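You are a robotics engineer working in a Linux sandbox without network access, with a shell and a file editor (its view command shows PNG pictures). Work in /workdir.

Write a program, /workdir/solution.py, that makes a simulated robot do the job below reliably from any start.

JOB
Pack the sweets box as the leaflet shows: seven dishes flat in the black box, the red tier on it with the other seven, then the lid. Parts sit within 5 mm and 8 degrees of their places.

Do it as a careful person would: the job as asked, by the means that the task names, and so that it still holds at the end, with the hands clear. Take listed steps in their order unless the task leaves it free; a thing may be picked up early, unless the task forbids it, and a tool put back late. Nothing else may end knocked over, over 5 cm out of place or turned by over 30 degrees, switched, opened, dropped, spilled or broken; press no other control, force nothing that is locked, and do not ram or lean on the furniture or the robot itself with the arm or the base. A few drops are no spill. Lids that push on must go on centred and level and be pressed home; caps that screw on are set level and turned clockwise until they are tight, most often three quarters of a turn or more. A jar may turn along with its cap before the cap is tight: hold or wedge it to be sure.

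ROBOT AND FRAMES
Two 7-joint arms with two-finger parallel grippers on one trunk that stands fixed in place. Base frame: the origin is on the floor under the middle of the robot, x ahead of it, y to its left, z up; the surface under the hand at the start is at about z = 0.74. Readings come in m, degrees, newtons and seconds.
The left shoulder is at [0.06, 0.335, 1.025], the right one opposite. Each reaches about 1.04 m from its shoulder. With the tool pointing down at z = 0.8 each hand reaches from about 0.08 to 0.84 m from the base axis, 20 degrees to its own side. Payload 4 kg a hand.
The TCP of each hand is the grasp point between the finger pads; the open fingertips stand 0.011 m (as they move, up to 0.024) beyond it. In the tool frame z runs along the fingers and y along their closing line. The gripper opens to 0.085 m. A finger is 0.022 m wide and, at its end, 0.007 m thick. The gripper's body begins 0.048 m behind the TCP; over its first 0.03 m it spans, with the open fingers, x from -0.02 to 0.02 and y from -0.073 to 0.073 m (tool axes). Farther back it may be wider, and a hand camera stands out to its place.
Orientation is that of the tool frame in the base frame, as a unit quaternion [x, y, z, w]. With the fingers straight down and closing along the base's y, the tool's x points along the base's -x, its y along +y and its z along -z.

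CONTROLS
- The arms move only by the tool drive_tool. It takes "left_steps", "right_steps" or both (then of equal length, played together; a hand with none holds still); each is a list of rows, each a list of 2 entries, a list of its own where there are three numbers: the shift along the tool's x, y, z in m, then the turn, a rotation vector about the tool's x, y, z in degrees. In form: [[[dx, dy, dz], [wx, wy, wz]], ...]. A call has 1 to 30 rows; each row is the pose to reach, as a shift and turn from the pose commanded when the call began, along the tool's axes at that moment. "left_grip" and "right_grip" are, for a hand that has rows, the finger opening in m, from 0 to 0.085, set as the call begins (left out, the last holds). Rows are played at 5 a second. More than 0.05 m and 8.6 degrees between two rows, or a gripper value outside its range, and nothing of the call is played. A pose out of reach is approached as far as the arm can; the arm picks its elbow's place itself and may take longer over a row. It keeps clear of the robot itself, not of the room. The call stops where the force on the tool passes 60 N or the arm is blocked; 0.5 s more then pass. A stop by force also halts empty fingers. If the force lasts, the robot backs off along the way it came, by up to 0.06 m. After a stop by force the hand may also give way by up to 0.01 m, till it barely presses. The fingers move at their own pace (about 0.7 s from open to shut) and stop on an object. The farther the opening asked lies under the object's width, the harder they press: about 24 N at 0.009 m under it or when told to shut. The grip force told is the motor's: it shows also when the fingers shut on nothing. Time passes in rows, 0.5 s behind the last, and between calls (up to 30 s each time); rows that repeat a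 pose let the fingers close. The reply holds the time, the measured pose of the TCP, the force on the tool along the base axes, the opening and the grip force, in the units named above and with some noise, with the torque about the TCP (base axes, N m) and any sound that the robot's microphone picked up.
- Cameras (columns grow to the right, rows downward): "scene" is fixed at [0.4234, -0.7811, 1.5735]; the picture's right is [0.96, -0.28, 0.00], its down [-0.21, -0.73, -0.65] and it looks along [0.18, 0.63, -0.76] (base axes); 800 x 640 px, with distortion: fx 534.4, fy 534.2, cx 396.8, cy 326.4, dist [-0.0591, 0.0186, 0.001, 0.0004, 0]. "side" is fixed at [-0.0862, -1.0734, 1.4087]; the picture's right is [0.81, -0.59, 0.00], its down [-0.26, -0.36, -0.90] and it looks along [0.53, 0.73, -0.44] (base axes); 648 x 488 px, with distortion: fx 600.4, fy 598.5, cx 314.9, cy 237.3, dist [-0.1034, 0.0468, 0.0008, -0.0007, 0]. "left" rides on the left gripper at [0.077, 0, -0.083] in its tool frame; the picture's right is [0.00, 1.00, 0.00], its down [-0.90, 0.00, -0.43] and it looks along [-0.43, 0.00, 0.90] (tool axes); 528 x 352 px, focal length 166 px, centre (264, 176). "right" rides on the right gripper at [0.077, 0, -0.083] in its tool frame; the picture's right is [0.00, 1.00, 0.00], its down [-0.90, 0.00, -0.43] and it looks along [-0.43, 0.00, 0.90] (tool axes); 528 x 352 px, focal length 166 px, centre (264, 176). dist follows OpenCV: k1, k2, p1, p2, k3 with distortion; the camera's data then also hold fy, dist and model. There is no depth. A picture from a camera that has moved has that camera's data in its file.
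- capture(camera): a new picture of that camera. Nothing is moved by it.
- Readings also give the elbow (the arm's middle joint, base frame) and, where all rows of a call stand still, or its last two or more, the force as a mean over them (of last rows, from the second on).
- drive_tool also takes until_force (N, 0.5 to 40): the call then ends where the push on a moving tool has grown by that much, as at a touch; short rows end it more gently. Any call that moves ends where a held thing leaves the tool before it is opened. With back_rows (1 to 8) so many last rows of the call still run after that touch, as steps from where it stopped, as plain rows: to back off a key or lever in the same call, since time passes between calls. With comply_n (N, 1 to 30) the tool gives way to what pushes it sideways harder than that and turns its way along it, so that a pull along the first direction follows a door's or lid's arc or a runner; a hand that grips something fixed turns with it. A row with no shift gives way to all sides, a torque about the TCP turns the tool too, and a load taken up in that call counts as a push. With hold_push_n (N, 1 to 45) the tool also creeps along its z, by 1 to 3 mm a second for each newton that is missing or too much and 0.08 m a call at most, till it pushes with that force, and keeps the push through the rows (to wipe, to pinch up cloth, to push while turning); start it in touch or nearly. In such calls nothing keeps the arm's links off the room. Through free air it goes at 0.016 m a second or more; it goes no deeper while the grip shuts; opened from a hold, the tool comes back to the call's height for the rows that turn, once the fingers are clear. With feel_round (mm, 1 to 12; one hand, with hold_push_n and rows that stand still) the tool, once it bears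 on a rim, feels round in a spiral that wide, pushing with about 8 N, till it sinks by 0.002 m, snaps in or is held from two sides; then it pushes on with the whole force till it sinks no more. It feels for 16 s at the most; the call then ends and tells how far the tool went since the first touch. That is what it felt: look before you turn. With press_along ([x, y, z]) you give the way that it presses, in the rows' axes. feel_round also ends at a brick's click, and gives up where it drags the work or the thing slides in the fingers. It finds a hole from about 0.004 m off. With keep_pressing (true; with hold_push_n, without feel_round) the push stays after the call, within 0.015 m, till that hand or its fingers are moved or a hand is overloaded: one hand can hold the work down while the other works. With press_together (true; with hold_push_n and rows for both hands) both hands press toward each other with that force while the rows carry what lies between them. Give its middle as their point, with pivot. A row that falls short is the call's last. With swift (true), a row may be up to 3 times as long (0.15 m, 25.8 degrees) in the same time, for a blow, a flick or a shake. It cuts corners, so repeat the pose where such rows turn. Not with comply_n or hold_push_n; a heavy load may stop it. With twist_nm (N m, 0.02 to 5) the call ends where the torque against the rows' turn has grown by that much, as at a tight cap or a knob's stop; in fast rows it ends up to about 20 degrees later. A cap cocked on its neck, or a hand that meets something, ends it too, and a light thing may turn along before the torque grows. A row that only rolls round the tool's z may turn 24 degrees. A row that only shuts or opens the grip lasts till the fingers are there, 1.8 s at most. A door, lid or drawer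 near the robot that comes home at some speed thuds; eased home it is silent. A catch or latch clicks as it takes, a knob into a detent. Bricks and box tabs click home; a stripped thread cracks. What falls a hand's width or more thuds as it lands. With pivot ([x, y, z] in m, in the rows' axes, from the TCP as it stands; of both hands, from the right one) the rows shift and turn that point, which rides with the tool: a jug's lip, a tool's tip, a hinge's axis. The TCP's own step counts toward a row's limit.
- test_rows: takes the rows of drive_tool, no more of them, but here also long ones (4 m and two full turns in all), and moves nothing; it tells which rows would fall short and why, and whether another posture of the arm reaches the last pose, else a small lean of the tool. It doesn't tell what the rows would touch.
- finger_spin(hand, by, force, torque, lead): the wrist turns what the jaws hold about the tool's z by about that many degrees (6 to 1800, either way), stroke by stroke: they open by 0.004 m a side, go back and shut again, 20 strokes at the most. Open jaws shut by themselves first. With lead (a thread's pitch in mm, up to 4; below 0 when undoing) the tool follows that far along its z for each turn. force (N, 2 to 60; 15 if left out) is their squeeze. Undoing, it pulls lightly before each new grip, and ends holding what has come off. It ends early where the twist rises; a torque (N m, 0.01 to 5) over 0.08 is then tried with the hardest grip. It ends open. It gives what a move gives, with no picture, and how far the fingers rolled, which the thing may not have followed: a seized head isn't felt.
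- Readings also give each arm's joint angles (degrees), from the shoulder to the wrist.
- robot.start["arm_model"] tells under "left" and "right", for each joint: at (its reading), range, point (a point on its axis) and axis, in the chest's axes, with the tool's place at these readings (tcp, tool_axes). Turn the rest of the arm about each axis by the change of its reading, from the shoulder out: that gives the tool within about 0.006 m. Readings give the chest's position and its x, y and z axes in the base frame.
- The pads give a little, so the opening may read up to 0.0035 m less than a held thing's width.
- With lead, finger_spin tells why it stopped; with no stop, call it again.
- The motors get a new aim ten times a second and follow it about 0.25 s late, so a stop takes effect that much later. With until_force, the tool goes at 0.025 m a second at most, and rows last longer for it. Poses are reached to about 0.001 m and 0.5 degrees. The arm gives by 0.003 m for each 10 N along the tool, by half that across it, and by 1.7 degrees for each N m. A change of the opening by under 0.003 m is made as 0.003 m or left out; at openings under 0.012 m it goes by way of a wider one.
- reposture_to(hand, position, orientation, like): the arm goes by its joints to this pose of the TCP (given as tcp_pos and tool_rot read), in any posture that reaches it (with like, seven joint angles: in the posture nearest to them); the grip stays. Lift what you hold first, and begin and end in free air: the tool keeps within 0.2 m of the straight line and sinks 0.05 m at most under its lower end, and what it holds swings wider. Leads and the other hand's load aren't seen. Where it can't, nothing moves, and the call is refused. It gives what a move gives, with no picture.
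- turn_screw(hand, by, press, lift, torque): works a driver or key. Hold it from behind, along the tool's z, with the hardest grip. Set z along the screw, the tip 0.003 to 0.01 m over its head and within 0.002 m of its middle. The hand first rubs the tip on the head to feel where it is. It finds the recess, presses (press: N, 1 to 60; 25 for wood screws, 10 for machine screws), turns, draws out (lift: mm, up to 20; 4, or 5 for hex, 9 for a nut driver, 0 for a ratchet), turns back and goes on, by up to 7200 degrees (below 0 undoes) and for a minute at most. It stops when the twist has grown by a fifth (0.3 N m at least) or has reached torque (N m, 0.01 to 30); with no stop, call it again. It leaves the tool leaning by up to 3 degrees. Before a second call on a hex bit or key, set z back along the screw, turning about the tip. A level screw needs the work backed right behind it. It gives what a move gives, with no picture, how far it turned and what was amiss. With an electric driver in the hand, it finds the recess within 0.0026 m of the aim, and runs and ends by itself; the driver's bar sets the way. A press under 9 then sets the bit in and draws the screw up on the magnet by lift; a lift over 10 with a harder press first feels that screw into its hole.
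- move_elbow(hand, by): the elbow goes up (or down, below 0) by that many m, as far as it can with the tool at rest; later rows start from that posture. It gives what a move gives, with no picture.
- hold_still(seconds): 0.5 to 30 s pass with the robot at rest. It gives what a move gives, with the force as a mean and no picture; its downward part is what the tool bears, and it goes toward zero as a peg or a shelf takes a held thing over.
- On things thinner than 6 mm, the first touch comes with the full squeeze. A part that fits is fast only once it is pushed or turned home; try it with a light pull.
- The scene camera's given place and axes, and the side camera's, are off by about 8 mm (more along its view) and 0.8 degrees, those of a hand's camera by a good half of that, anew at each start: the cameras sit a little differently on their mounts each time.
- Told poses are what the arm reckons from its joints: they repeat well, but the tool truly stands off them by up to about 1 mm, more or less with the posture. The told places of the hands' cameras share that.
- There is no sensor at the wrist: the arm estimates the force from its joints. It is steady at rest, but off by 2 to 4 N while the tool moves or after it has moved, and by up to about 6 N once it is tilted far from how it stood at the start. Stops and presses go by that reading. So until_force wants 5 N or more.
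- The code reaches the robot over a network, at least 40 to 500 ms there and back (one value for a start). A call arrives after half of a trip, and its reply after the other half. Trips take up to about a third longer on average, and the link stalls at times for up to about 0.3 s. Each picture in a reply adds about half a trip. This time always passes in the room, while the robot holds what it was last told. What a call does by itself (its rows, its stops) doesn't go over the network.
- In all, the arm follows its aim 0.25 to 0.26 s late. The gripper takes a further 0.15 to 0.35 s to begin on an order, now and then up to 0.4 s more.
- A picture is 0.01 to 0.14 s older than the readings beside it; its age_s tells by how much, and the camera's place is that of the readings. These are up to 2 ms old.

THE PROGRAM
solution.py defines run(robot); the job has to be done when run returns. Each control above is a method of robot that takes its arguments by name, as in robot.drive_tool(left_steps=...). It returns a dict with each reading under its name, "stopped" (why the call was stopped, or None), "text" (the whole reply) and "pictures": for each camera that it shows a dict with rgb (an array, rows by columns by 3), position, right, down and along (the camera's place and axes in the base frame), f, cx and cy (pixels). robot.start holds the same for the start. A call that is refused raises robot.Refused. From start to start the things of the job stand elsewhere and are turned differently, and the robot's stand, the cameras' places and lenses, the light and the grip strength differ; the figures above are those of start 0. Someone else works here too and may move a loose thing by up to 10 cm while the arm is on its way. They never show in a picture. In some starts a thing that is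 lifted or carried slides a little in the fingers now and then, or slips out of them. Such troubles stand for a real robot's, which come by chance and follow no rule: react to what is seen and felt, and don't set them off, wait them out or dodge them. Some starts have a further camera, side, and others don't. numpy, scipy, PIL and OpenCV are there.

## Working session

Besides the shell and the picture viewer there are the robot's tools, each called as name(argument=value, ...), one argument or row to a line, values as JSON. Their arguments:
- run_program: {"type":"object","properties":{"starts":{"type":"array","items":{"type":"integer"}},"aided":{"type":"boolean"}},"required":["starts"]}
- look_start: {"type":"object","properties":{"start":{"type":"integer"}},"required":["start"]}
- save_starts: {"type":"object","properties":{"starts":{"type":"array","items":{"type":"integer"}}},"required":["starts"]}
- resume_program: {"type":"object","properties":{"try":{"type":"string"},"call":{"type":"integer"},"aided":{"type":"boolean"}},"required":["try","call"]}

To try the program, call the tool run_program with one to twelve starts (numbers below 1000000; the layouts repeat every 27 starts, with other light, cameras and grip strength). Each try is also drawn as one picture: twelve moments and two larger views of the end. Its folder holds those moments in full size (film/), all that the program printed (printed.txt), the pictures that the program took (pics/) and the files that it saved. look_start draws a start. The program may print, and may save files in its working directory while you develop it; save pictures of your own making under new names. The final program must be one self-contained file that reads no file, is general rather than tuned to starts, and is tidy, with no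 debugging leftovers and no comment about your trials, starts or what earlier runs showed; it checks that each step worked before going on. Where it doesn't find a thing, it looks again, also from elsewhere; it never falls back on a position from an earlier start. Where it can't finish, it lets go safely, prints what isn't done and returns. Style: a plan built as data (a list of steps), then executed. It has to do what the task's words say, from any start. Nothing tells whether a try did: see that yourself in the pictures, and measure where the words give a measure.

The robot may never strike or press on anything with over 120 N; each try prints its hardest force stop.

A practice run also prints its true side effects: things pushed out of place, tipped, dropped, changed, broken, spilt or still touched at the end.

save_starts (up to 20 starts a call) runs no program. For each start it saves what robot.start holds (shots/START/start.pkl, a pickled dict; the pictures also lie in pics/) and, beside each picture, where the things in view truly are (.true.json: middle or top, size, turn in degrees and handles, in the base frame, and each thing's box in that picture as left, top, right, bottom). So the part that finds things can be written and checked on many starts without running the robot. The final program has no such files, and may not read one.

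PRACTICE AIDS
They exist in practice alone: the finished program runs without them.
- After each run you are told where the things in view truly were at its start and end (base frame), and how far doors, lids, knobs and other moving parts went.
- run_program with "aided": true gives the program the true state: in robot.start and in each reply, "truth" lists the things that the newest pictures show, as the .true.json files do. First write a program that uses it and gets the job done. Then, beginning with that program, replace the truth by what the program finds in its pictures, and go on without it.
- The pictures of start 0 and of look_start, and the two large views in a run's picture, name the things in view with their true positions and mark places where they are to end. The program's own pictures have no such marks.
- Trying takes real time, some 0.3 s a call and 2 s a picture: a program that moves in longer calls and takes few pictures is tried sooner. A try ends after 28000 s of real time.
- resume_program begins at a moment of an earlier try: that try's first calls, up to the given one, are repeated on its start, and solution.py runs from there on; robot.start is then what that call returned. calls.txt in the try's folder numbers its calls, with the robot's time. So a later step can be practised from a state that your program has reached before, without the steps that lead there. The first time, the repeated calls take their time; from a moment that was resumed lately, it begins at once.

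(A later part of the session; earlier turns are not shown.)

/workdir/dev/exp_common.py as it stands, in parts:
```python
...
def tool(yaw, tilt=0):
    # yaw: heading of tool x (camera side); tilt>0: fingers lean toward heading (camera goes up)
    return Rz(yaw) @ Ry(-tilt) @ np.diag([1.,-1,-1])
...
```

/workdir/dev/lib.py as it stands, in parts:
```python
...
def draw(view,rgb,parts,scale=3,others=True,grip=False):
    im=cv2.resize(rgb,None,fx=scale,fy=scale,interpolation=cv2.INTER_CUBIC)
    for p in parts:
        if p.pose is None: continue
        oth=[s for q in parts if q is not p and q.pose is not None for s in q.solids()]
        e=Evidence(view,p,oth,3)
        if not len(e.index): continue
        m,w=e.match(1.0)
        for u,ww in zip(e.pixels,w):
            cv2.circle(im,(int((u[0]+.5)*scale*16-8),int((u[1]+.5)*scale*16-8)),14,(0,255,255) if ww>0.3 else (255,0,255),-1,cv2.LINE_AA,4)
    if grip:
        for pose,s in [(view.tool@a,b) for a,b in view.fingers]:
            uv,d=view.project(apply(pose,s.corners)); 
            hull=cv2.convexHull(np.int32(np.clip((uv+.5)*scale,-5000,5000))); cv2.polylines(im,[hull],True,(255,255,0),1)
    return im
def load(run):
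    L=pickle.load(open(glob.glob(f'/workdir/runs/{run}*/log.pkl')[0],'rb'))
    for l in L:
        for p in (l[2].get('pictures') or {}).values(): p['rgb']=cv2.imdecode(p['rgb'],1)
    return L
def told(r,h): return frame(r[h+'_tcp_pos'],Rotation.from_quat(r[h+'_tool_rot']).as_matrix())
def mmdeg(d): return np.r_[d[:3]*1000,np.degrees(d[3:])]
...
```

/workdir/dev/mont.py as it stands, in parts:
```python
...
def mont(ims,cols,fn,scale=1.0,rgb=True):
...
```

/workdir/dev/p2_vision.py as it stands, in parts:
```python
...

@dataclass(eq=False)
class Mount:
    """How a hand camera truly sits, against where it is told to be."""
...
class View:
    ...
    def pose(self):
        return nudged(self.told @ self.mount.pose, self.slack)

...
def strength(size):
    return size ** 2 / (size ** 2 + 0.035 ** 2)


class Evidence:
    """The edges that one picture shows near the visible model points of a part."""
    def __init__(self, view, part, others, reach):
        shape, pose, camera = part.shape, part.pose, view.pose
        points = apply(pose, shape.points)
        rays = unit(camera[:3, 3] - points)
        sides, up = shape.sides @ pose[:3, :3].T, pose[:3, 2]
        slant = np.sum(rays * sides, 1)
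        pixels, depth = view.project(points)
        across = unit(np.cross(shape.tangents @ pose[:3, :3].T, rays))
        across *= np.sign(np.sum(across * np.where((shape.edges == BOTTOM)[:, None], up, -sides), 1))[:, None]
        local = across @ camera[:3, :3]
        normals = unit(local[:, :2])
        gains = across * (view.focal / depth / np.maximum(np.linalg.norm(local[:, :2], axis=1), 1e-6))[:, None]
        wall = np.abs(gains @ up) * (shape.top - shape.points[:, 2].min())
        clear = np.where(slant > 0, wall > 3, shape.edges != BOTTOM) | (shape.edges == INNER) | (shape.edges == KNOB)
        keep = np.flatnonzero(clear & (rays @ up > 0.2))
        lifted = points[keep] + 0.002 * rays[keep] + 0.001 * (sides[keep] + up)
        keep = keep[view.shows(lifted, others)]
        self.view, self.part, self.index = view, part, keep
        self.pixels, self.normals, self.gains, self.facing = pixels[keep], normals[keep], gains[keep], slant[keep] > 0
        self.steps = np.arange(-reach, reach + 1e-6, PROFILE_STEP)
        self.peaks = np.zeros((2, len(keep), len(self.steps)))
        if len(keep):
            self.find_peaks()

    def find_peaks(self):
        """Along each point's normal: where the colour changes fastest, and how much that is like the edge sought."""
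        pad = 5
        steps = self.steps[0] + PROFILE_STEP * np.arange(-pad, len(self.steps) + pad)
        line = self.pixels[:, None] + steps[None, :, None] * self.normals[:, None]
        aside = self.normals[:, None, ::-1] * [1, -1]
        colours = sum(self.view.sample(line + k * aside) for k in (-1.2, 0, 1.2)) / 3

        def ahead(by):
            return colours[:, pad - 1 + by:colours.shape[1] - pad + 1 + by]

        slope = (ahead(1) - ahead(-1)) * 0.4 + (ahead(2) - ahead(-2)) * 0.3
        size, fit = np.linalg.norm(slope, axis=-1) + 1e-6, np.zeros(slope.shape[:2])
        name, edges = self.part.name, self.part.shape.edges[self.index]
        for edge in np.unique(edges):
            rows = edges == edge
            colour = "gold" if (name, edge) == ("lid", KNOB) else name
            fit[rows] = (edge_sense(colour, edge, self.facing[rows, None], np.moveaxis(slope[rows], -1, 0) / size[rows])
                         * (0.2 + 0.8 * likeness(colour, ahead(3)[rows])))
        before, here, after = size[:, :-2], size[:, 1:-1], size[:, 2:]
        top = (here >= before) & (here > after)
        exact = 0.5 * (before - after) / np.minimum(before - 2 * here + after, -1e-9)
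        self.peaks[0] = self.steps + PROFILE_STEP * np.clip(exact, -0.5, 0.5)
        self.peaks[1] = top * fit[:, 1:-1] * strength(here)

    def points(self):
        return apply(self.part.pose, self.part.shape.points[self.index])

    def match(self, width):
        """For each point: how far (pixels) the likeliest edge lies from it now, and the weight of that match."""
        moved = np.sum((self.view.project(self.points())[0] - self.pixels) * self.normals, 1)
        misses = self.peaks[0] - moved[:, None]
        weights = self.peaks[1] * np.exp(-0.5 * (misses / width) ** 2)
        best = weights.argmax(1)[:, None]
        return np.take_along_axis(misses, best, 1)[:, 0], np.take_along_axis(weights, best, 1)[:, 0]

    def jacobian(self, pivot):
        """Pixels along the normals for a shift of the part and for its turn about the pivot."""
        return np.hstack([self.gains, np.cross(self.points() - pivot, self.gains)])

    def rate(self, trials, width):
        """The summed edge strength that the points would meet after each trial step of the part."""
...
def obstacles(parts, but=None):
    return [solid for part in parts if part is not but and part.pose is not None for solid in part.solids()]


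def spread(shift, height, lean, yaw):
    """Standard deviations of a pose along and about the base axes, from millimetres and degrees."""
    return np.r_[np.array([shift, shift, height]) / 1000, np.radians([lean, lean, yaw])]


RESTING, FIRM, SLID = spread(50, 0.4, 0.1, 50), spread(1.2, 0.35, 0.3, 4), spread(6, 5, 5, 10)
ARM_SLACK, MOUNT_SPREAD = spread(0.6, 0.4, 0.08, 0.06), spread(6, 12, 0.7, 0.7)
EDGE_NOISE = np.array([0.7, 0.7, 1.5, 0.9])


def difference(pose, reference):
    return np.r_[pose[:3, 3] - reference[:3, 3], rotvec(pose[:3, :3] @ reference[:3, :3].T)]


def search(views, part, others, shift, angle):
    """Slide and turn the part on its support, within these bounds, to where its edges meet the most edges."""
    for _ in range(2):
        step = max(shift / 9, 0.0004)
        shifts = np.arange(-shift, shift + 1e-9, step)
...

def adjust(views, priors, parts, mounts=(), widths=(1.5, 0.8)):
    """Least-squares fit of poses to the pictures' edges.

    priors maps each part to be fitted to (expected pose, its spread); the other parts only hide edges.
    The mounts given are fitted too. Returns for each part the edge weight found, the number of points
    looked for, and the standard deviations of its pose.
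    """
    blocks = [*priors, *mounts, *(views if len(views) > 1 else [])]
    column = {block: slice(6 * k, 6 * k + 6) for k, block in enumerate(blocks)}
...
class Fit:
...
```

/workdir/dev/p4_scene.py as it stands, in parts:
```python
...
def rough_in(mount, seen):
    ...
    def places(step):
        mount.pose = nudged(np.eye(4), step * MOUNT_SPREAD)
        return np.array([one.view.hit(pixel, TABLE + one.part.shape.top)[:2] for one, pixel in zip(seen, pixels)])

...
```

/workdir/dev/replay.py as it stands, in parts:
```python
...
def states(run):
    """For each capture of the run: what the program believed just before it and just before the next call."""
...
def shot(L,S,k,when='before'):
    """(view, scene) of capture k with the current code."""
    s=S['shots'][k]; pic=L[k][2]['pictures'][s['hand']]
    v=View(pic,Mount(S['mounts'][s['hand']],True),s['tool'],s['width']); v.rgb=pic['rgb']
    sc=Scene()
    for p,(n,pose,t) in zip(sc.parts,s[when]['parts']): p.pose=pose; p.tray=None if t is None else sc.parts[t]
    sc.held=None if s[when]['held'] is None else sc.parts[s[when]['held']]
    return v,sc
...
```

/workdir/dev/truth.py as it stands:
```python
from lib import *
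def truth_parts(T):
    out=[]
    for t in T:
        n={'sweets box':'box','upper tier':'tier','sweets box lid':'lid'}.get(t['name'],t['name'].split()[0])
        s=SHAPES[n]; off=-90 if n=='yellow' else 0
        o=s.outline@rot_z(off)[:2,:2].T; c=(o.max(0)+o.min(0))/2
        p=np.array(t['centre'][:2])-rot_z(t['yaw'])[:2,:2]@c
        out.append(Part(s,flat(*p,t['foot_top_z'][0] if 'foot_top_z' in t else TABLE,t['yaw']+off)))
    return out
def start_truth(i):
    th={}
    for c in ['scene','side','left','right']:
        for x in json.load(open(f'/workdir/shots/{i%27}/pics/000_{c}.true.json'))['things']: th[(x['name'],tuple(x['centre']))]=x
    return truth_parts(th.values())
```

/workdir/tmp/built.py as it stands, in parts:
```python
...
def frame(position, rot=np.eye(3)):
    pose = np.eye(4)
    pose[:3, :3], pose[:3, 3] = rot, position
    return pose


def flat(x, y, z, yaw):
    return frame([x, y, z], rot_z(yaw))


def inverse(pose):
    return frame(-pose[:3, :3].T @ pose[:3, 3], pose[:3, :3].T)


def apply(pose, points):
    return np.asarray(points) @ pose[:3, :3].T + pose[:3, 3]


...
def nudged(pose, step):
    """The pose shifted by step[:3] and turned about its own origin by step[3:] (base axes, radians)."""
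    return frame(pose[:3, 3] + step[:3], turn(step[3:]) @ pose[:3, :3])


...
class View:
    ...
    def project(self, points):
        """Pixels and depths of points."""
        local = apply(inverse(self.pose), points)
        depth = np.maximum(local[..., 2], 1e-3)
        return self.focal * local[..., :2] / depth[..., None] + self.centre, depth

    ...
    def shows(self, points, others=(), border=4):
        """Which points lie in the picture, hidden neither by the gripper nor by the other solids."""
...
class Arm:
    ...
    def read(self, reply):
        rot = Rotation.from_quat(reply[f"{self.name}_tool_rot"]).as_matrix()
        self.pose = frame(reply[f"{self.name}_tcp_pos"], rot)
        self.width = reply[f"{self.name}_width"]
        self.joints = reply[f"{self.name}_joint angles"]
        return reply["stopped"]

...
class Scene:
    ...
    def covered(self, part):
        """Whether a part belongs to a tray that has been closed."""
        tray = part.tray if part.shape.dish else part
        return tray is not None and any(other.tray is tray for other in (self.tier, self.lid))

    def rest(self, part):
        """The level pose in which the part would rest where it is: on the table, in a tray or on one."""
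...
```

```bash
cd /workdir; cp -r dev dev_014; python3 - <<'E'
p='dev/p2_vision.py'; s=open(p).read()
s=s.replace("self.peaks = np.zeros((2, len(keep), len(self.steps)))","self.peaks = np.zeros((3, len(keep), len(self.steps)))")
s=s.replace('''        """Along each point's normal: where the colour changes fastest, and how much that is like the edge sought."""''',
'''        """Along each point's normal: where the colour changes fastest, how like the edge sought, and the contrast."""''')
s=s.replace('''        self.peaks[1] = top * fit[:, 1:-1] * strength(here)
''','''        self.peaks[1] = top * fit[:, 1:-1] * strength(here)
        inside, outside = ahead(3)[:, 1:-1, 0], ahead(-3)[:, 1:-1, 0]
        self.peaks[2] = (inside - outside) / (np.abs(inside + outside) + 0.02)
''')
s=s.replace('''        """For each point: how far (pixels) the likeliest edge lies from it now, and the weight of that match."""''',
'''        """For each point: how far (pixels) the likeliest edge lies from it now, the match's weight and its contrast."""''')
s=s.replace('''        return np.take_along_axis(misses, best, 1)[:, 0], np.take_along_axis(weights, best, 1)[:, 0]''',
'''        return [np.take_along_axis(table, best, 1)[:, 0] for table in (misses, weights, self.peaks[2])]''')
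a=s.index('def spread('); b=s.index('def difference(')
s=s[:a]+'''def spread(shift, height, lean, yaw):
    """How far a pose may be off along and about the base axes: a matrix of standard deviations, from mm and degrees."""
    return np.diag(np.r_[np.array([shift, shift, height]) / 1000, np.radians([lean, lean, yaw])])


def spread_about(pivot, origin, shifts, turns):
    """The same for a pose at the origin that is off along and about the axes of another frame."""
    rot = pivot[:3, :3]
    lever = np.cross(rot.T, origin - pivot[:3, 3]).T
    return np.block([[rot, lever], [0 * rot, rot]]) * np.r_[np.array(shifts) / 1000, np.radians(turns)]


RESTING, ARM_SLACK, MOUNT_SPREAD = spread(50, 0.4, 0.1, 50), spread(0.6, 0.4, 0.08, 0.06), spread(6, 12, 0.7, 0.7)
EDGE_NOISE, BLEED = np.array([0.7, 0.7, 1.5, 0.9]), 0.5
DRAWS = np.random.default_rng(0).standard_normal((12000, 6))


'''+s[b:]
a=s.index('def adjust('); b=s.index('@dataclass\nclass Fit')
s=s[:a]+'''def explore(views, part, others, expected, prior):
    """Try poses all over the prior's spread, then ever nearer to the best of them."""
    for scale in (1, 0.4, 0.15):
        trials = scale * DRAWS @ prior.T
        rates = -0.3 * np.sum(np.linalg.solve(prior, (difference(part.pose, expected) + trials).T) ** 2, 0)
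        for view in views:
            evidence = Evidence(view, part, others, np.ceil(3 + 24 * scale))
            if len(evidence.index):
                rates += evidence.rate(trials, 0.6 + scale)
        part.pose = nudged(part.pose, trials[rates.argmax()])


def adjust(views, priors, parts, mounts=(), widths=(1.5, 0.8)):
    """Least-squares fit of poses to the pictures' edges; returns each fitted part's fit.

    priors maps each part to be fitted to (expected pose, its spread); the other parts only hide edges.
    The mounts given are fitted too, and so is the width by which bright faces bleed into dark ones.
    """
    blocks = [*priors, *mounts, *(views if len(views) > 1 else [])]
    column = {block: slice(6 * k, 6 * k + 6) for k, block in enumerate(blocks)}
    size, last = 6 * len(blocks) + 1, slice(-1, None)
    for width in widths:
        found = [Evidence(view, part, obstacles(parts, part), 2 + 2 * np.ceil(width))
                 for view in views for part in priors]
        found = [evidence for evidence in found if len(evidence.index)]
        for _ in range(4):
            normal, pull = np.zeros((size, size)), np.zeros(size)
            normal[-1, -1] = BLEED ** -2
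            for block in blocks:
                if block in priors:
                    off, root = difference(block.pose, priors[block][0]), priors[block][1]
                elif block in mounts:
                    off, root = difference(block.pose, np.eye(4)), MOUNT_SPREAD
                else:
                    off, root = block.slack, ARM_SLACK
                normal[column[block], column[block]] = firmness = np.linalg.inv(root @ root.T)
                pull[column[block]] = -firmness @ off
            for evidence in found:
                misses, weights, contrasts = evidence.match(width)
                view = evidence.view
                by_camera = -evidence.jacobian(view.pose[:3, 3])
                terms = [(evidence.part, evidence.jacobian(evidence.part.pose[:3, 3])), (view, by_camera),
                         (view.mount, by_camera @ np.kron(np.eye(2), view.told[:3, :3]))]
                terms = [(column[block], jacobian) for block, jacobian in terms if block in column]
                terms.append((last, contrasts[:, None]))
                for rows, first in terms:
                    weighted = first.T * weights / EDGE_NOISE[evidence.part.shape.edges[evidence.index]] ** 2
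                    pull[rows] += weighted @ misses
                    for columns, second in terms:
                        normal[rows, columns] += weighted @ second
            step = np.linalg.solve(normal, pull)
            for block in blocks:
                if isinstance(block, View):
                    block.slack = block.slack + step[column[block]]
                else:
                    block.pose = nudged(block.pose, step[column[block]])
    sigmas = np.sqrt(np.diag(np.linalg.inv(normal)))
    adjust.bleed = step[-1]
    return {part: Fit(sum(evidence.match(1.0)[1].sum() for evidence in found if evidence.part is part),
                      sum(len(evidence.index) for evidence in found if evidence.part is part), sigmas[column[part]])
            for part in priors}


'''+s[b:]
open(p,'w').write(s)
p='dev/p4_scene.py'; s=open(p).read()
s=s.replace("step * MOUNT_SPREAD","MOUNT_SPREAD @ step")
open(p,'w').write(s)
p='dev/lib.py'; s=open(p).read()
s=s.replace("m,w=e.match(1.0)","m,w,_=e.match(1.0)")
open(p,'w').write(s)
E
cat > tmp/t.py <<'E'
import sys; sys.path.insert(0,'/workdir/dev')
from replay import *
np.set_printoptions(precision=1)
run=sys.argv[1]; L=load(run); S=states(run); prev=None
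for k,s in S['shots'].items():
    if s['before']['held'] is None: prev=None; continue
    v,sc=shot(L,S,k); p=sc.held
    if prev is None: prev=inverse(v.tool)@p.pose; print(); n=0
    n+=1
    if n>6: continue
    exp=v.tool@prev; grip=frame(apply(v.tool,[0,0,0.015]),v.tool[:3,:3]); out=f'{k} {p.name:7}'
    tier=p.name=='tier'
    for pr in (spread_about(grip,exp[:3,3],[1.2,.4,.4],[2 if tier else .3,.3,.3 if tier else 1]),spread_about(grip,exp[:3,3],[3,.6,3],[2 if tier else 1.5,4,.5 if tier else 4])):
        p.pose=exp; t=time.time(); explore([v],p,obstacles(sc.parts,p),exp,pr); f=adjust([v],{p:(exp,pr)},sc.parts)[p]
        d=difference(inverse(grip)@p.pose@inverse(exp)@grip,np.eye(4)); out+=f' | {f.share:.2f} {f.count} {mmdeg(d)} b{adjust.bleed:.2f}'
    print(out,round(time.time()-t,2))
    if k in(257,155) : cv2.imwrite(f'tmp/g{k}.png',draw(v,v.rgb,[p],3,grip=True)[...,::-1])
E
export OMP_NUM_THREADS=1; (python3 tmp/t.py 014_start0 > tmp/o1 & python3 tmp/t.py 014_start2 > tmp/o2; wait); cat tmp/o2; head -50 tmp/o1
```

```text
52 red     | 0.84 248 [-0.2 -0.1 -0.9  0.1 -0.3 -0.2] b0.14 | 0.85 248 [-0.1  0.  -1.2  0.3 -0.3 -0.1] b0.14 0.27

65 red     | 0.91 214 [ 0.   0.  -0.7  0.1 -0.   0. ] b0.02 | 0.92 214 [ 0.2  0.  -1.1  0.2  0.2  0.1] b0.01 0.24

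78 green   | 0.78 127 [ 0.4 -0.3 -0.3 -0.  -0.  -0.1] b0.27 | 0.79 128 [ 0.8 -0.2 -1.3  0.4  0.1  0.2] b0.14 0.14
83 green   | 0.78 130 [ 2.2 -0.3  0.8  0.2  0.2 -0.9] b-0.20 | 0.80 130 [ 1.7 -0.1  1.7  0.9  0.4 -1. ] b0.00 0.14
88 green   | 0.80 129 [ 1.9 -0.5  0.7  0.2  0.2 -0. ] b-0.14 | 0.82 128 [ 1.4 -0.3  1.7  0.8  0.5 -0.1] b0.07 0.15

101 blue    | 0.80 165 [ 0.5  0.3 -0.6 -0.1 -0.2 -0.2] b0.02 | 0.80 164 [ 0.8  0.1 -1.  -0.2 -1.  -0.3] b0.02 0.18

114 yellow  | 0.79 82 [-0.2 -0.1 -0.4  0.  -0.2 -0. ] b-0.38 | 0.84 82 [ 1.  -0.1 -2.   0.3 -1.9  0.1] b-0.21 0.11

127 white   | 0.73 117 [ 0.4  0.1 -0.8 -0.  -0.2  0.3] b-0.39 | 0.74 117 [ 0.8  0.2 -1.6  0.1  0.   0.2] b-0.33 0.14

140 yellow  | 0.87 73 [ 0.9 -0.  -0.2  0.  -0.1 -0.2] b-0.12 | 0.88 73 [ 1.4  0.  -1.1  0.2 -0.1 -0.2] b-0.11 0.1

155 tier    | 0.81 136 [ 0.7  0.6 -0.  -0.9  0.1  0.1] b-0.36 | 0.80 117 [ 0.8  0.6  0.1 -0.8  0.   0.1] b-0.36 0.14
160 tier    | 0.81 136 [ 0.9  0.5  0.1 -1.   0.   0.2] b-0.51 | 0.80 117 [ 1.   0.4  0.3 -0.9  0.   0.2] b-0.49 0.15
165 tier    | 0.81 136 [ 0.8  0.8  0.1 -1.   0.2  0.1] b-0.41 | 0.79 117 [ 0.9  0.8  0.4 -0.9  0.2  0.1] b-0.39 0.14
171 tier    | 0.85 121 [-0.1  0.3  0.2 -2.1  0.3  0.3] b-0.21 | 0.85 122 [ 0.1  0.1  2.3 -1.4  0.4  0.2] b-0.00 0.13

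185 tier    | 0.72 142 [ 0.4 -1.   0.   1.   0.2  0.1] b-0.45 | 0.76 124 [-3.7  0.2 -2.2  1.9  0.3  0. ] b-0.29 0.09
190 tier    | 0.72 142 [ 0.3 -0.8  0.   0.9  0.2  0.1] b-0.44 | 0.71 135 [-4.  -0.8 -3.3  2.   0.3 -0. ] b-0.38 0.11
195 tier    | 0.73 142 [ 0.5 -0.7  0.   1.   0.2  0.2] b-0.40 | 0.75 126 [-3.8  0.4 -2.5  2.   0.3  0. ] b-0.30 0.1
201 tier    | 0.76 142 [ 0.3 -0.6 -0.   0.9  0.2  0.2] b-0.35 | 0.82 123 [ 0.3  0.7 -0.5  1.3  0.2  0.2] b-0.41 0.09
206 tier    | 0.76 156 [-0.4 -0.8  0.4  3.7  0.5 -0.1] b-0.27 | 0.76 155 [ 0.1 -0.7  4.5  2.4  0.6  0.1] b-0.38 0.1
208 tier    | 0.78 156 [-0.3 -1.   0.4  3.7  0.5 -0.1] b-0.24 | 0.78 146 [0.3 0.2 4.6 2.6 0.5 0.1] b-0.42 0.1

267 tier    | 0.73 142 [ 0.1 -0.7 -0.1  0.7 -0.2  0.2] b-0.49 | 0.81 122 [ 0.   0.5 -0.9  1.2 -0.3  0.2] b-0.48 0.1
272 tier    | 0.70 142 [ 0.1 -0.5 -0.   0.7  0.   0.2] b-0.45 | 0.79 123 [ 0.   0.8 -1.1  1.3  0.   0.2] b-0.47 0.1
277 tier    | 0.82 129 [-0.3  0.2  0.1  2.1  0.2  0.1] b-0.34 | 0.81 130 [-0.1  0.3  1.7  1.6  0.2  0.1] b-0.38 0.09
283 tier    | 0.83 129 [-0.3  0.3  0.2  2.3  0.3  0. ] b-0.39 | 0.83 130 [-0.1  0.5  1.9  1.8  0.4  0.1] b-0.40 0.09
288 tier    | 0.83 129 [-0.5  0.1  0.2  2.2  0.4  0.1] b-0.38 | 0.83 129 [-0.3  0.3  1.9  1.6  0.4  0.1] b-0.40 0.09
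293 tier    | 0.82 130 [-0.1  0.5  0.1  2.2  0.6  0. ] b-0.39 | 0.82 130 [0.1 0.7 1.5 1.7 0.6 0.1] b-0.41 0.09

323 tier    | 0.82 135 [-0.2  1.  -0.  -0.7 -0.1  0.2] b-0.47 | 0.83 135 [-0.3  1.1 -0.9 -1.  -0.1  0.2] b-0.43 0.1

336 purple  | 0.72 125 [-0.3 -0.6 -0.8  0.1 -0.1 -0. ] b0.03 | 0.73 125 [ 0.  -0.7 -1.2  0.1 -0.9  0. ] b-0.17 0.08

352 teal    | 0.63 128 [ 0.1  0.6  1.7 -0.4  0.1  2.7] b-0.52 | 0.85 130 [-1.5  0.3  4.9 -0.6  2.7  3. ] b-0.21 0.09
354 teal    | 0.60 129 [ 0.4  0.4  1.1 -0.6 -0.   2.7] b-0.49 | 0.83 131 [-1.3  0.1  4.9 -0.3  2.4  3.2] b-0.29 0.09

381 purple  | 0.73 98 [-0.5 -0.1 -0.7  0.  -0.   0.1] b0.44 | 0.72 97 [-0.1 -0.2 -1.2  0.3 -0.2 -0. ] b0.13 0.07

394 purple  | 0.77 128 [ 0.2 -0.1 -0.5 -0.1 -0.1  0.1] b0.03 | 0.77 129 [ 0.3 -0.2 -0.8 -0.4 -0.2 -0.1] b-0.06 0.09

422 teal    | 0.80 120 [-0.2  0.6 -0.8 -0.2 -0.2  0.1] b0.43 | 0.77 132 [ 0.3  0.3 -1.4 -0.6 -0.3  0.1] b0.24 0.09

435 pink    | 0.80 117 [ 1.5 -0.  -0.4 -0.  -0.   0.4] b-0.02 | 0.80 117 [ 1.7  0.1 -0.8  0.4 -0.1  0.7] b-0.02 0.11

448 pink    | 0.69 101 [-0.6 -0.  -0.7 -0.1  0.1  3.3] b-0.26 | 0.71 101 [ 0.2 -0.  -2.4  0.1 -0.1  4.7] b-0.45 0.07
450 pink    | 0.69 100 [-0.6 -0.1 -0.7 -0.1  0.1  3.5] b-0.27 | 0.71 100 [ 0.2 -0.  -2.7  0.4 -0.3  4.9] b-0.49 0.07

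463 orange  | 0.89 126 [ 0.5  0.2 -1.1 -0.1 -0.1  0.1] b-0.03 | 0.90 126 [ 0.5  0.1 -1.5 -0.3  0.3  0. ] b-0.02 0.12

478 lid     | 0.85 118 [ 0.8  0.1 -0.5  0.   0.3 -0.2] b-0.24 | 0.87 117 [ 0.8  0.2 -0.6  0.1  0.4 -0.1] b-0.20 0.12
483 lid     | 0.85 119 [ 1.   0.3 -0.4  0.   0.4 -0.3] b-0.23 | 0.85 119 [ 0.9  0.4 -0.4  0.1  0.5 -0.3] b-0.23 0.1

41 red     | 0.81 252 [ 0.1  0.2 -1.5 -0.1 -0.3  0.2] b-0.34 | 0.81 252 [ 0.3  0.2 -1.8 -0.1 -0.4  0.2] b-0.34 0.27

54 red     | 0.81 182 [-0.1  0.1 -1.5  0.6 -0.1 -0.4] b-0.28 | 0.83 181 [ 0.2 -0.  -2.8  0.1  0.5 -0.5] b-0.50 0.2

67 green   | 0.74 137 [ 0.7  0.2 -1.  -0.1 -0.3  0.2] b-0.50 | 0.75 138 [ 1.6  0.2 -2.8 -0.3 -0.6  0.2] b-0.68 0.15
70 green   | 0.75 150 [-0.3  0.6 -0.3 -0.2 -0.1 -0.1] b0.13 | 0.75 149 [ 0.2  0.5 -0.9 -1.  -0.7 -0.4] b0.00 0.14

84 green   | 0.73 144 [ 0.8  0.5 -0.8 -0.1 -0.2 -0.4] b-0.37 | 0.75 139 [ 1.5  0.5 -1.9 -0.4 -0.9 -0.5] b-0.42 0.11

97 blue    | 0.63 161 [-0.7  0.9 -1.2 -0.3 -0.2  0.8] b-0.69 | 0.67 161 [ 0.6  0.5 -3.8  0.1 -1.4  0.4] b-0.64 0.14

110 yellow  | 0.73 70 [-0.5  0.4 -0.7 -0.1 -0.1  0.5] b-0.45 | 0.75 79 [ 1.6  0.4 -3.3 -0.3 -0.7  0.4] b-0.42 0.07
115 yellow  | 0.65 78 [-0.   0.3 -0.7 -0.1 -0.1  0.5] b-0.48 | 0.74 80 [ 2.2  0.3 -3.8 -0.  -0.8  0.4] b-0.41 0.07
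120 yellow  | 0.70 72 [-0.3  0.4 -0.7 -0.1 -0.1  0.5] b-0.44 | 0.76 81 [ 2.2  0.5 -3.8 -0.4 -1.4  0.3] b-0.44 0.06
126 yellow  | 0.74 79 [ 0.3  0.2 -0.5 -0.1 -0.2  0.4] b-0.16 | 0.80 80 [ 1.8  0.3 -2.2 -0.3 -1.7  0.3] b-0.43 0.06
131 yellow  | 0.72 79 [ 0.2  0.1 -0.6 -0.  -0.2  0.3] b-0.06 | 0.80 80 [ 2.1  0.1 -2.9  0.2 -1.9  0.6] b-0.41 0.06
136 yellow  | 0.73 79 [ 0.3  0.2 -0.6 -0.1 -0.2  0.3] b-0.14 | 0.80 80 [ 2.1  0.2 -2.7 -0.2 -1.9  0.3] b-0.43 0.07

193 yellow  | 0.83 82 [ 1.7 -0.2 -0.   0.  -0.1 -1.1] b-0.32 | 0.83 82 [ 2.1 -0.2 -0.6  0.2 -1.  -1.4] b-0.43 0.06

211 white   | 0.71 91 [-0.1  0.4 -1.1 -0.2 -0.3  0.8] b-0.44 | 0.73 91 [ 0.6  0.4 -2.3 -0.2 -0.3  0.3] b-0.55 0.07

224 yellow  | 0.60 59 [ 1.2 -0.1 -0.2  0.  -0.1  0.3] b-0.60 | 0.61 58 [ 2.3 -0.  -2.1  0.3 -1.4  0.7] b-0.70 0.06

239 tier    | 0.79 116 [ 1.8  0.4 -0.  -0.4 -0.1 -0. ] b-0.59 | 0.79 116 [ 1.8  0.4 -0.3 -0.5 -0.2 -0. ] b-0.63 0.1
242 tier    | 0.77 116 [ 2.1  0.8 -0.1 -0.3 -0.1 -0.3] b-0.84 | 0.76 116 [ 2.   0.9 -1.6 -0.8 -0.1 -0.2] b-0.90 0.09

257 tier    | 0.67 135 [ 0.3 -0.6 -0.1  0.6  0.4  0.1] b-1.12 | 0.68 133 [ 0.  -0.6 -2.5  1.3  0.5  0. ] b-0.93 0.1
262 tier    | 0.67 135 [ 0.1 -0.5 -0.1  0.4  0.6  0.1] b-1.16 | 0.70 131 [-0.2 -0.6 -2.8  1.3  0.7  0. ] b-0.97 0.13
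267 tier    | 0.67 135 [ 0.2 -0.7 -0.1  0.5  0.5  0.1] b-1.18 | 0.70 133 [-0.  -0.7 -2.6  1.3  0.7  0. ] b-0.97 0.14
273 tier    | 0.79 135 [-0.1  0.  -0.   0.4  0.6  0.1] b-0.55 | 0.79 133 [-0.1  0.  -0.1  0.4  0.8  0.1] b-0.61 0.14
278 tier    | 0.79 135 [-0.2 -0.4  0.   0.5  0.4  0. ] b-0.51 | 0.79 135 [-0.1 -0.4  0.2  0.4  0.5  0. ] b-0.54 0.14

292 tier    | 0.70 134 [ 0.4 -0.9 -0.1  0.3  0.2  0.2] b-1.01 | 0.71 132 [ 0.1 -1.  -2.2  1.   0.2  0.1] b-0.82 0.13
297 tier    | 0.70 134 [ 0.  -0.7 -0.1  0.2  0.1  0.2] b-1.04 | 0.72 131 [-0.2 -0.7 -2.3  0.9  0.1  0.1] b-0.85 0.14
302 tier    | 0.70 134 [ 0.3 -0.8 -0.1  0.3  0.1  0.2] b-1.11 | 0.72 132 [ 0.  -0.9 -2.4  1.   0.2  0.1] b-0.96 0.14
308 tier    | 0.80 134 [ 0.1  0.  -0.   0.4 -0.1  0.1] b-0.61 | 0.80 134 [ 0.1  0.  -0.1  0.4 -0.1  0.1] b-0.61 0.14
313 tier    | 0.77 138 [ 0.3 -0.2  0.   1.1  0.   0.1] b-0.22 | 0.78 134 [ 0.3 -0.2 -0.   0.4 -0.1  0.2] b-0.64 0.14

327 tier    | 0.69 134 [ 0.2 -0.5 -0.2  0.   0.2  0.2] b-1.08 | 0.71 132 [-0.2 -0.5 -3.6  1.2  0.2  0.1] b-0.87 0.14
332 tier    | 0.70 134 [ 0.3 -0.8 -0.2  0.3  0.1  0.1] b-1.14 | 0.71 132 [-0.  -0.9 -2.9  1.2  0.2  0.1] b-0.90 0.13
337 tier    | 0.70 134 [ 0.2 -0.7 -0.1  0.6  0.1  0.1] b-1.13 | 0.68 131 [ 0.5 -0.7 -0.8  0.5  2.5  0.2] b-0.43 0.14
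343 tier    | 0.79 134 [ 0.1 -0.1 -0.   0.2  0.1  0. ] b-0.61 | 0.79 134 [ 0.  -0.1 -0.3  0.3  0.1  0. ] b-0.64 0.13
348 tier    | 0.78 134 [ 0.1 -0.  -0.   0.4 -0.2  0. ] b-0.59 | 0.78 134 [ 0.1 -0.  -0.3  0.5 -0.2  0. ] b-0.60 0.13

362 tier    | 0.70 132 [ 1.2 -0.6 -0.2  0.   0.1  0.2] b-1.10 | 0.72 131 [ 0.8 -0.6 -3.1  1.   0.1  0.1] b-0.88 0.14
367 tier    | 0.70 132 [ 0.8 -0.7 -0.2  0.  -0.   0.2] b-1.11 | 0.71 131 [ 0.5 -0.8 -2.9  0.9 -0.   0.1] b-0.88 0.14
372 tier    | 0.69 132 [ 1.  -0.6 -0.2  0.  -0.   0.1] b-1.10 | 0.72 131 [ 0.6 -0.7 -3.4  1.1  0.   0. ] b-0.88 0.14
378 tier    | 0.80 132 [ 1.  -0.2 -0.1 -0.1  0.1  0.1] b-0.55 | 0.79 131 [ 1.  -0.2 -0.4  0.1  0.2  0.1] b-0.60 0.14
```

```bash
cd /workdir; python3 -c "
import cv2,numpy as np
a,b=cv2.imread('tmp/g257.png'),cv2.imread('tmp/g155.png'); cv2.imwrite('tmp/m1.png',np.vstack([a[400:],b[400:]])); print('ok')"
```

```text
ok
```

View /workdir/tmp/m1.png

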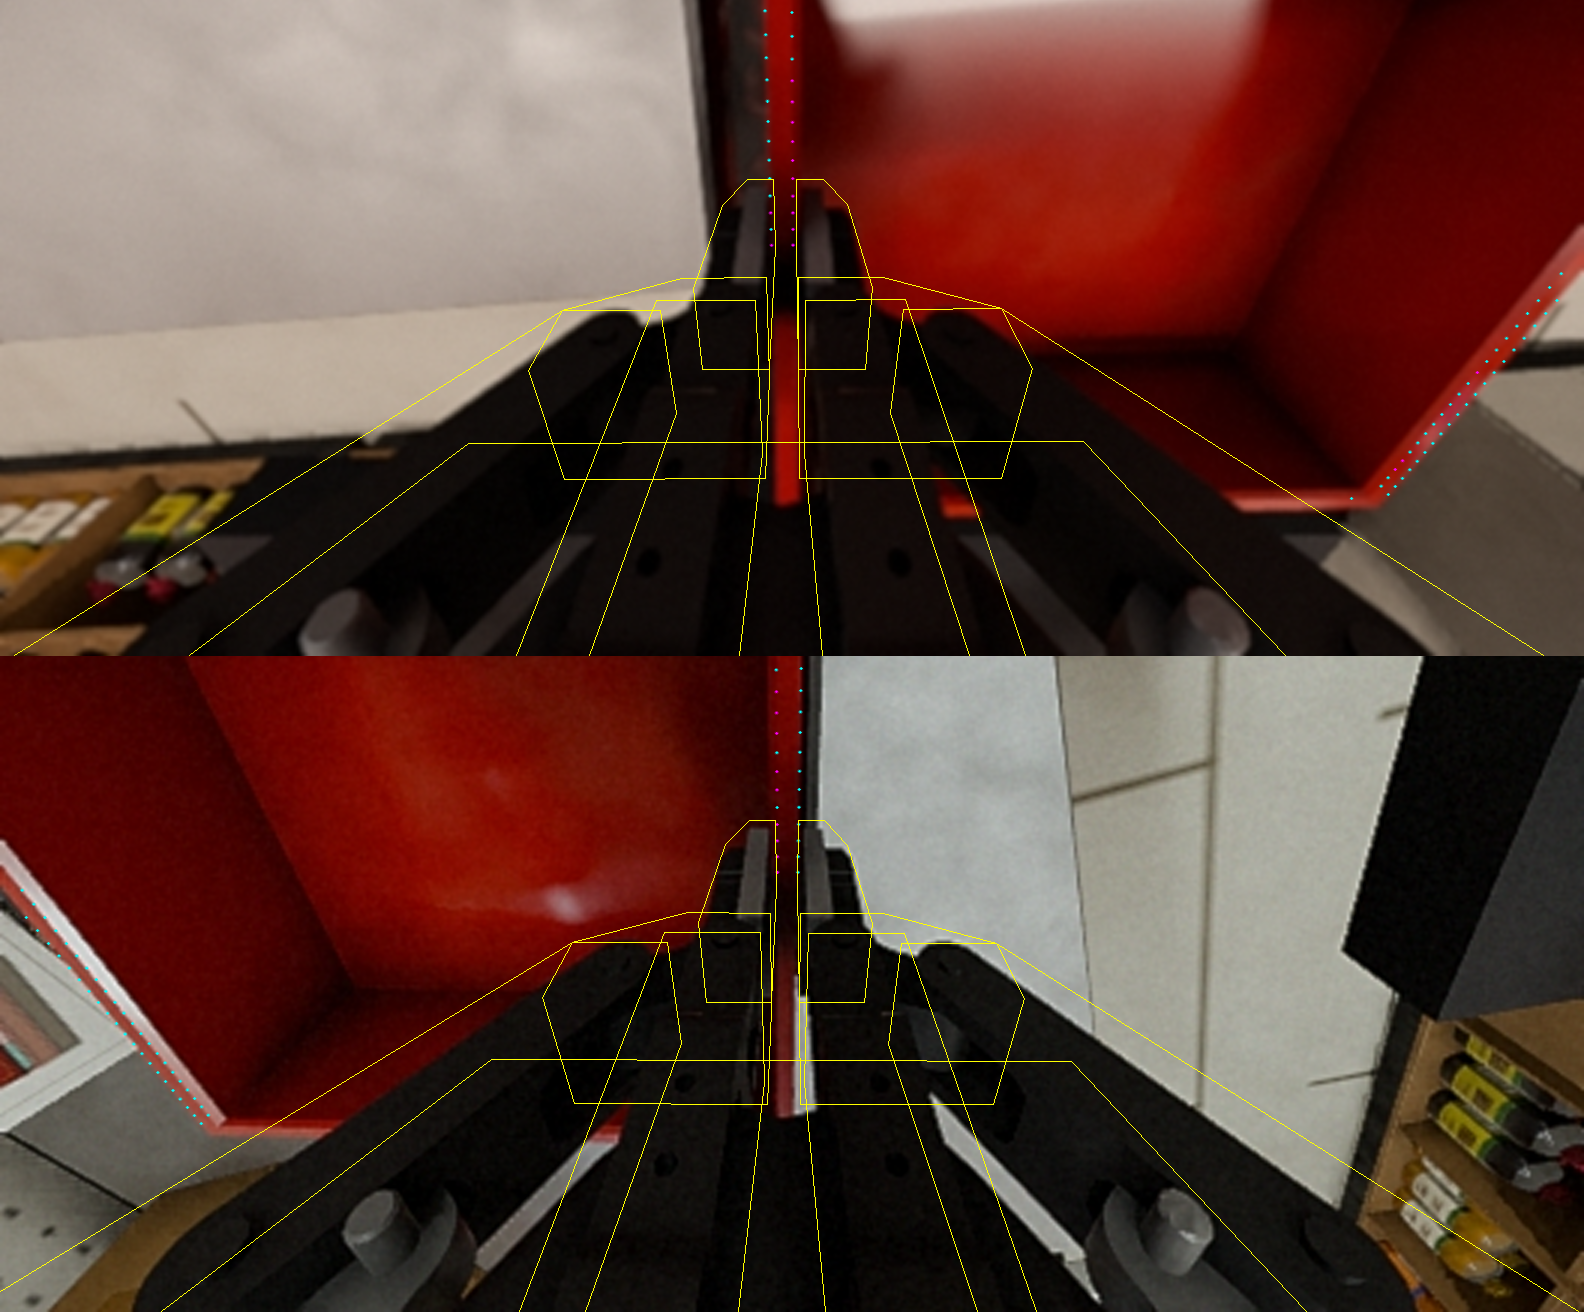

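```bash
cd /workdir; cat > tmp/t.py <<'E'
import sys; sys.path.insert(0,'/workdir/dev')
from replay import *
L=load('014_start2'); S=states('014_start2'); ims=[]
for k,sl in ((155,np.s_[180:310,0:140]),(171,np.s_[180:310,0:140]),(206,np.s_[180:310,388:]),(277,np.s_[180:310,388:])):
    v,sc=shot(L,S,k); ims.append(cv2.resize(v.rgb[sl],None,fx=6,fy=6,interpolation=cv2.INTER_CUBIC))
mont(ims,2,'tmp/m1.png'); print('ok')
E
OMP_NUM_THREADS=1 python3 tmp/t.py
```

```text
ok
```

View /workdir/tmp/m1.png

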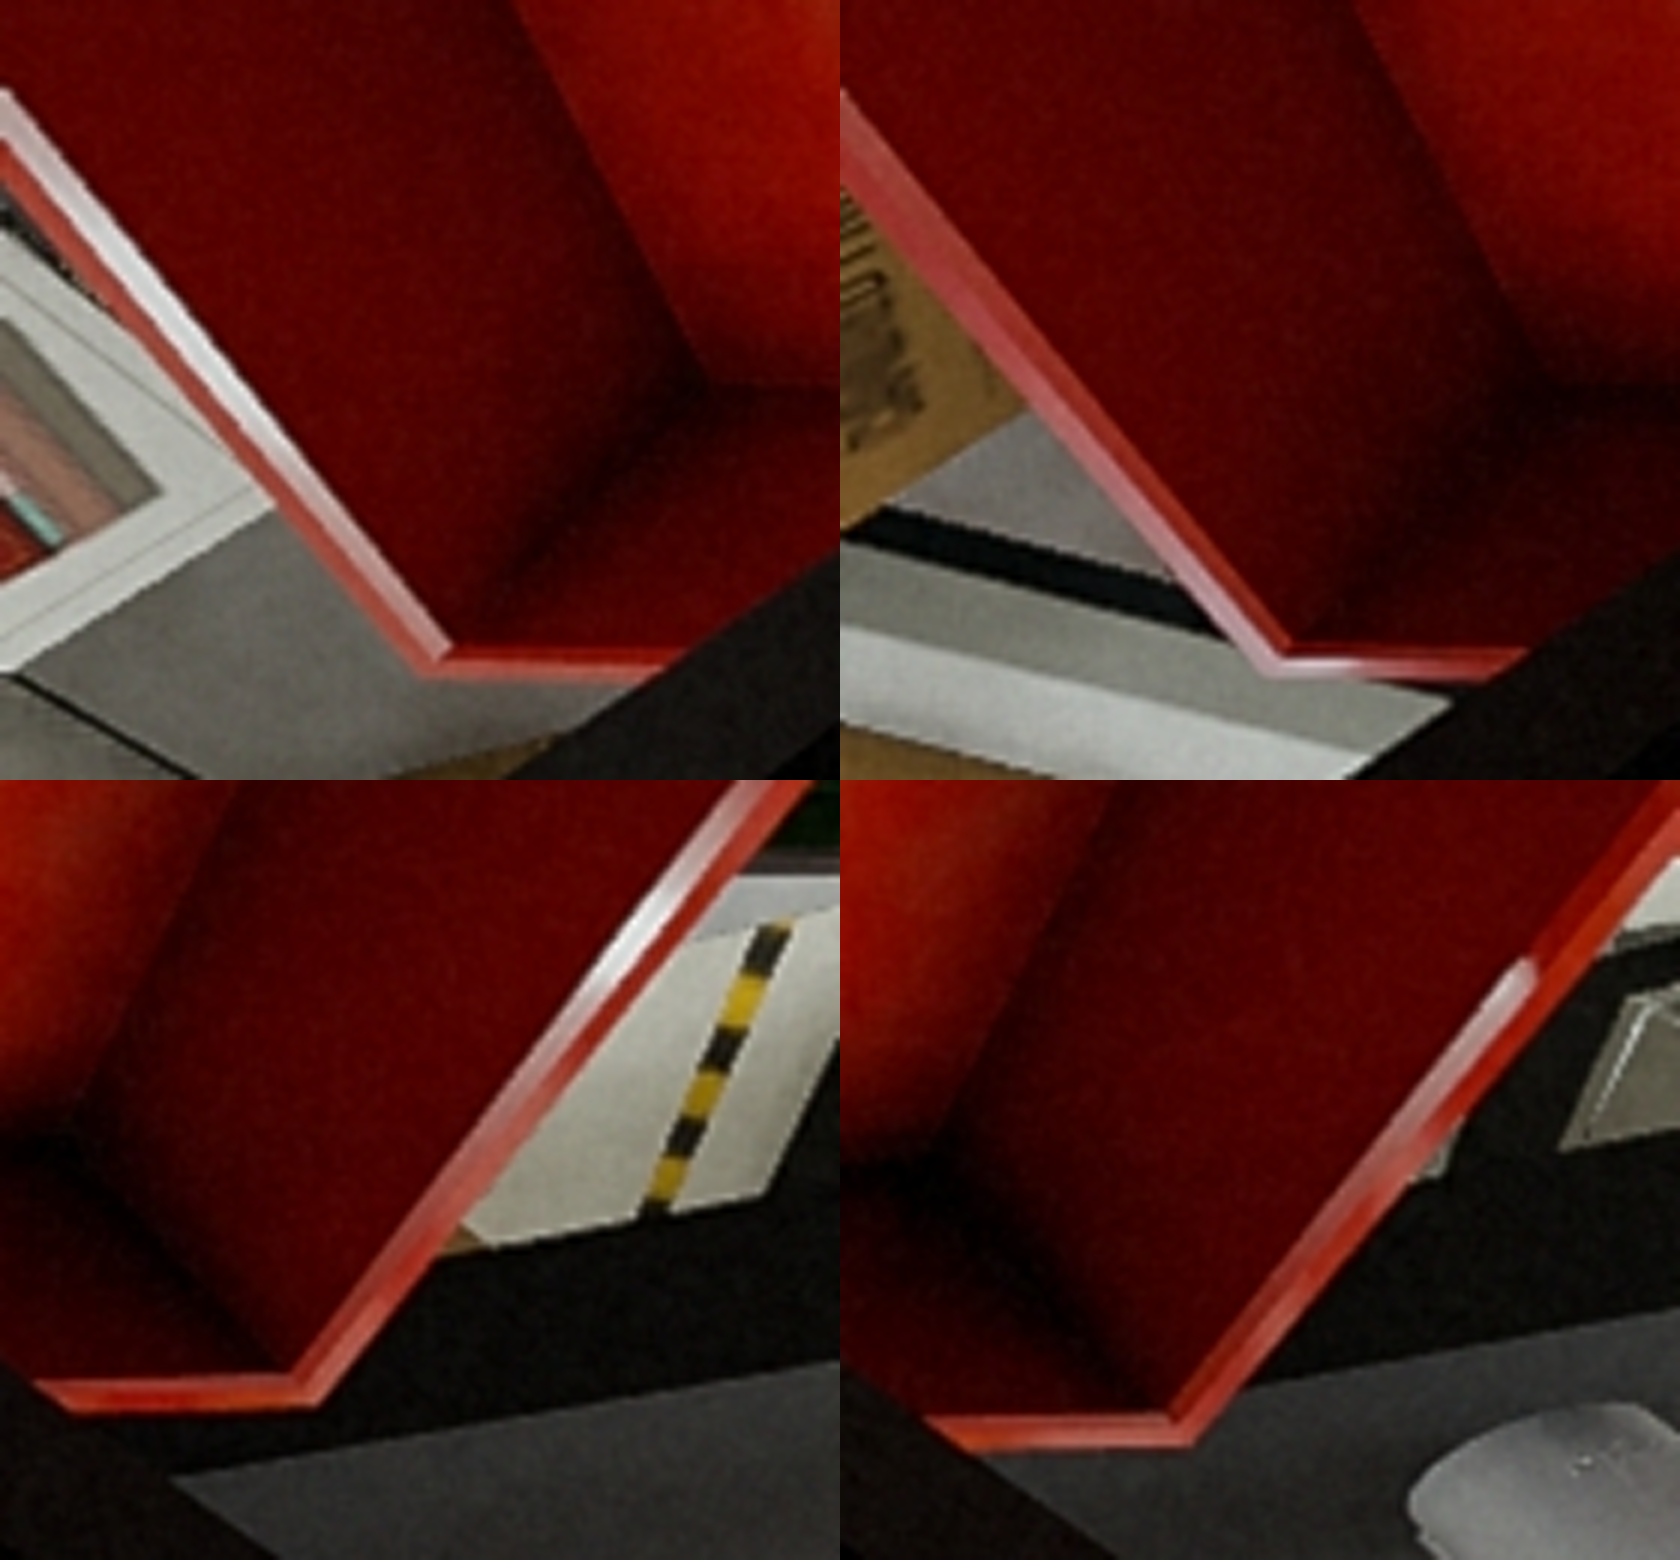

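```bash
cd /workdir; cat > tmp/t.py <<'E'
import sys; sys.path.insert(0,'/workdir/dev')
from replay import *
# average edge strength as a function of (inner half width, height) over many views of the resting trays
ims=[]
for name in ('tier','box'):
  hs=np.arange(0.080,0.0945,0.00025); zs=np.arange(-0.004,0.068,0.00025); acc=np.zeros((len(zs),len(hs))); n=acc+1e-6
  for run in ('014_start2','014_start0'):
    L=load(run); S=states(run); cnt=0
    for k,s in S['shots'].items():
        if k<32: continue
        v,sc=shot(L,S,k,'after'); p=getattr(sc,name)
        if p is sc.held or p.pose is None or sc.covered(p) or np.linalg.norm((p.pose-v.pose)[:2,3])>0.26: continue
        if name=='tier' and any(q.tray is p for q in sc.parts): continue
        p.pose=sc.rest(p); f=adjust([v],{p:(p.pose,spread(3,0.5,0.1,3))},sc.parts)[p]
        if f.share<0.7: continue
        cnt+=1
        g=np.sqrt(sum((cv2.Sobel(v.image,cv2.CV_32F,dx,1-dx,ksize=1)**2).sum(2) for dx in (0,1)))
        H,Z=np.meshgrid(hs,zs)
        for w in range(4):
            for t in np.arange(-.07,.071,.02):
                P=apply(p.pose@flat(0,0,0,90*w),np.dstack([H,H*0+t,Z])); 
                rim=apply(p.pose@flat(0,0,0,90*w),[[0.084,t,p.shape.top-.001],[0.084,t,p.shape.top-.05]])
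                if not v.shows(rim,obstacles(sc.parts)).all(): continue
                uv=v.project(P)[0].astype(np.float32); e=cv2.remap(g,uv[...,0],uv[...,1],cv2.INTER_CUBIC)
                sc_=v.focal/v.project(rim[0])[1]/1000
                acc+=np.clip(e,0,.12)*sc_**2; n+=sc_**2
    print(run,name,cnt)
  a=(acc/n)[::-1]; a=np.clip(a/a.max(),0,1)**.7
  im=cv2.applyColorMap(cv2.resize(np.uint8(a*255),None,fx=5,fy=5,interpolation=cv2.INTER_CUBIC),cv2.COLORMAP_TURBO)
  for h in range(80,95,2): x=int(((h/1000-hs[0])/.00025+.5)*5); cv2.line(im,(x,0),(x,im.shape[0]),(255,255,255),1); cv2.putText(im,str(h),(x+2,700),0,.45,(255,255,255),1)
  for z in range(0,68,2): y=int(((zs[-1]-z/1000)/.00025+.5)*5); cv2.line(im,(0,y),(12,y),(255,255,255),1); cv2.putText(im,str(z),(14,y+4),0,.45,(255,255,255),1)
  ims.append(im)
mont(ims,2,'tmp/m1.png',rgb=False); print('ok')
E
OMP_NUM_THREADS=1 python3 tmp/t.py
```

```text
014_start2 tier 18
014_start0 tier 24
014_start2 box 27
014_start0 box 43
ok
```

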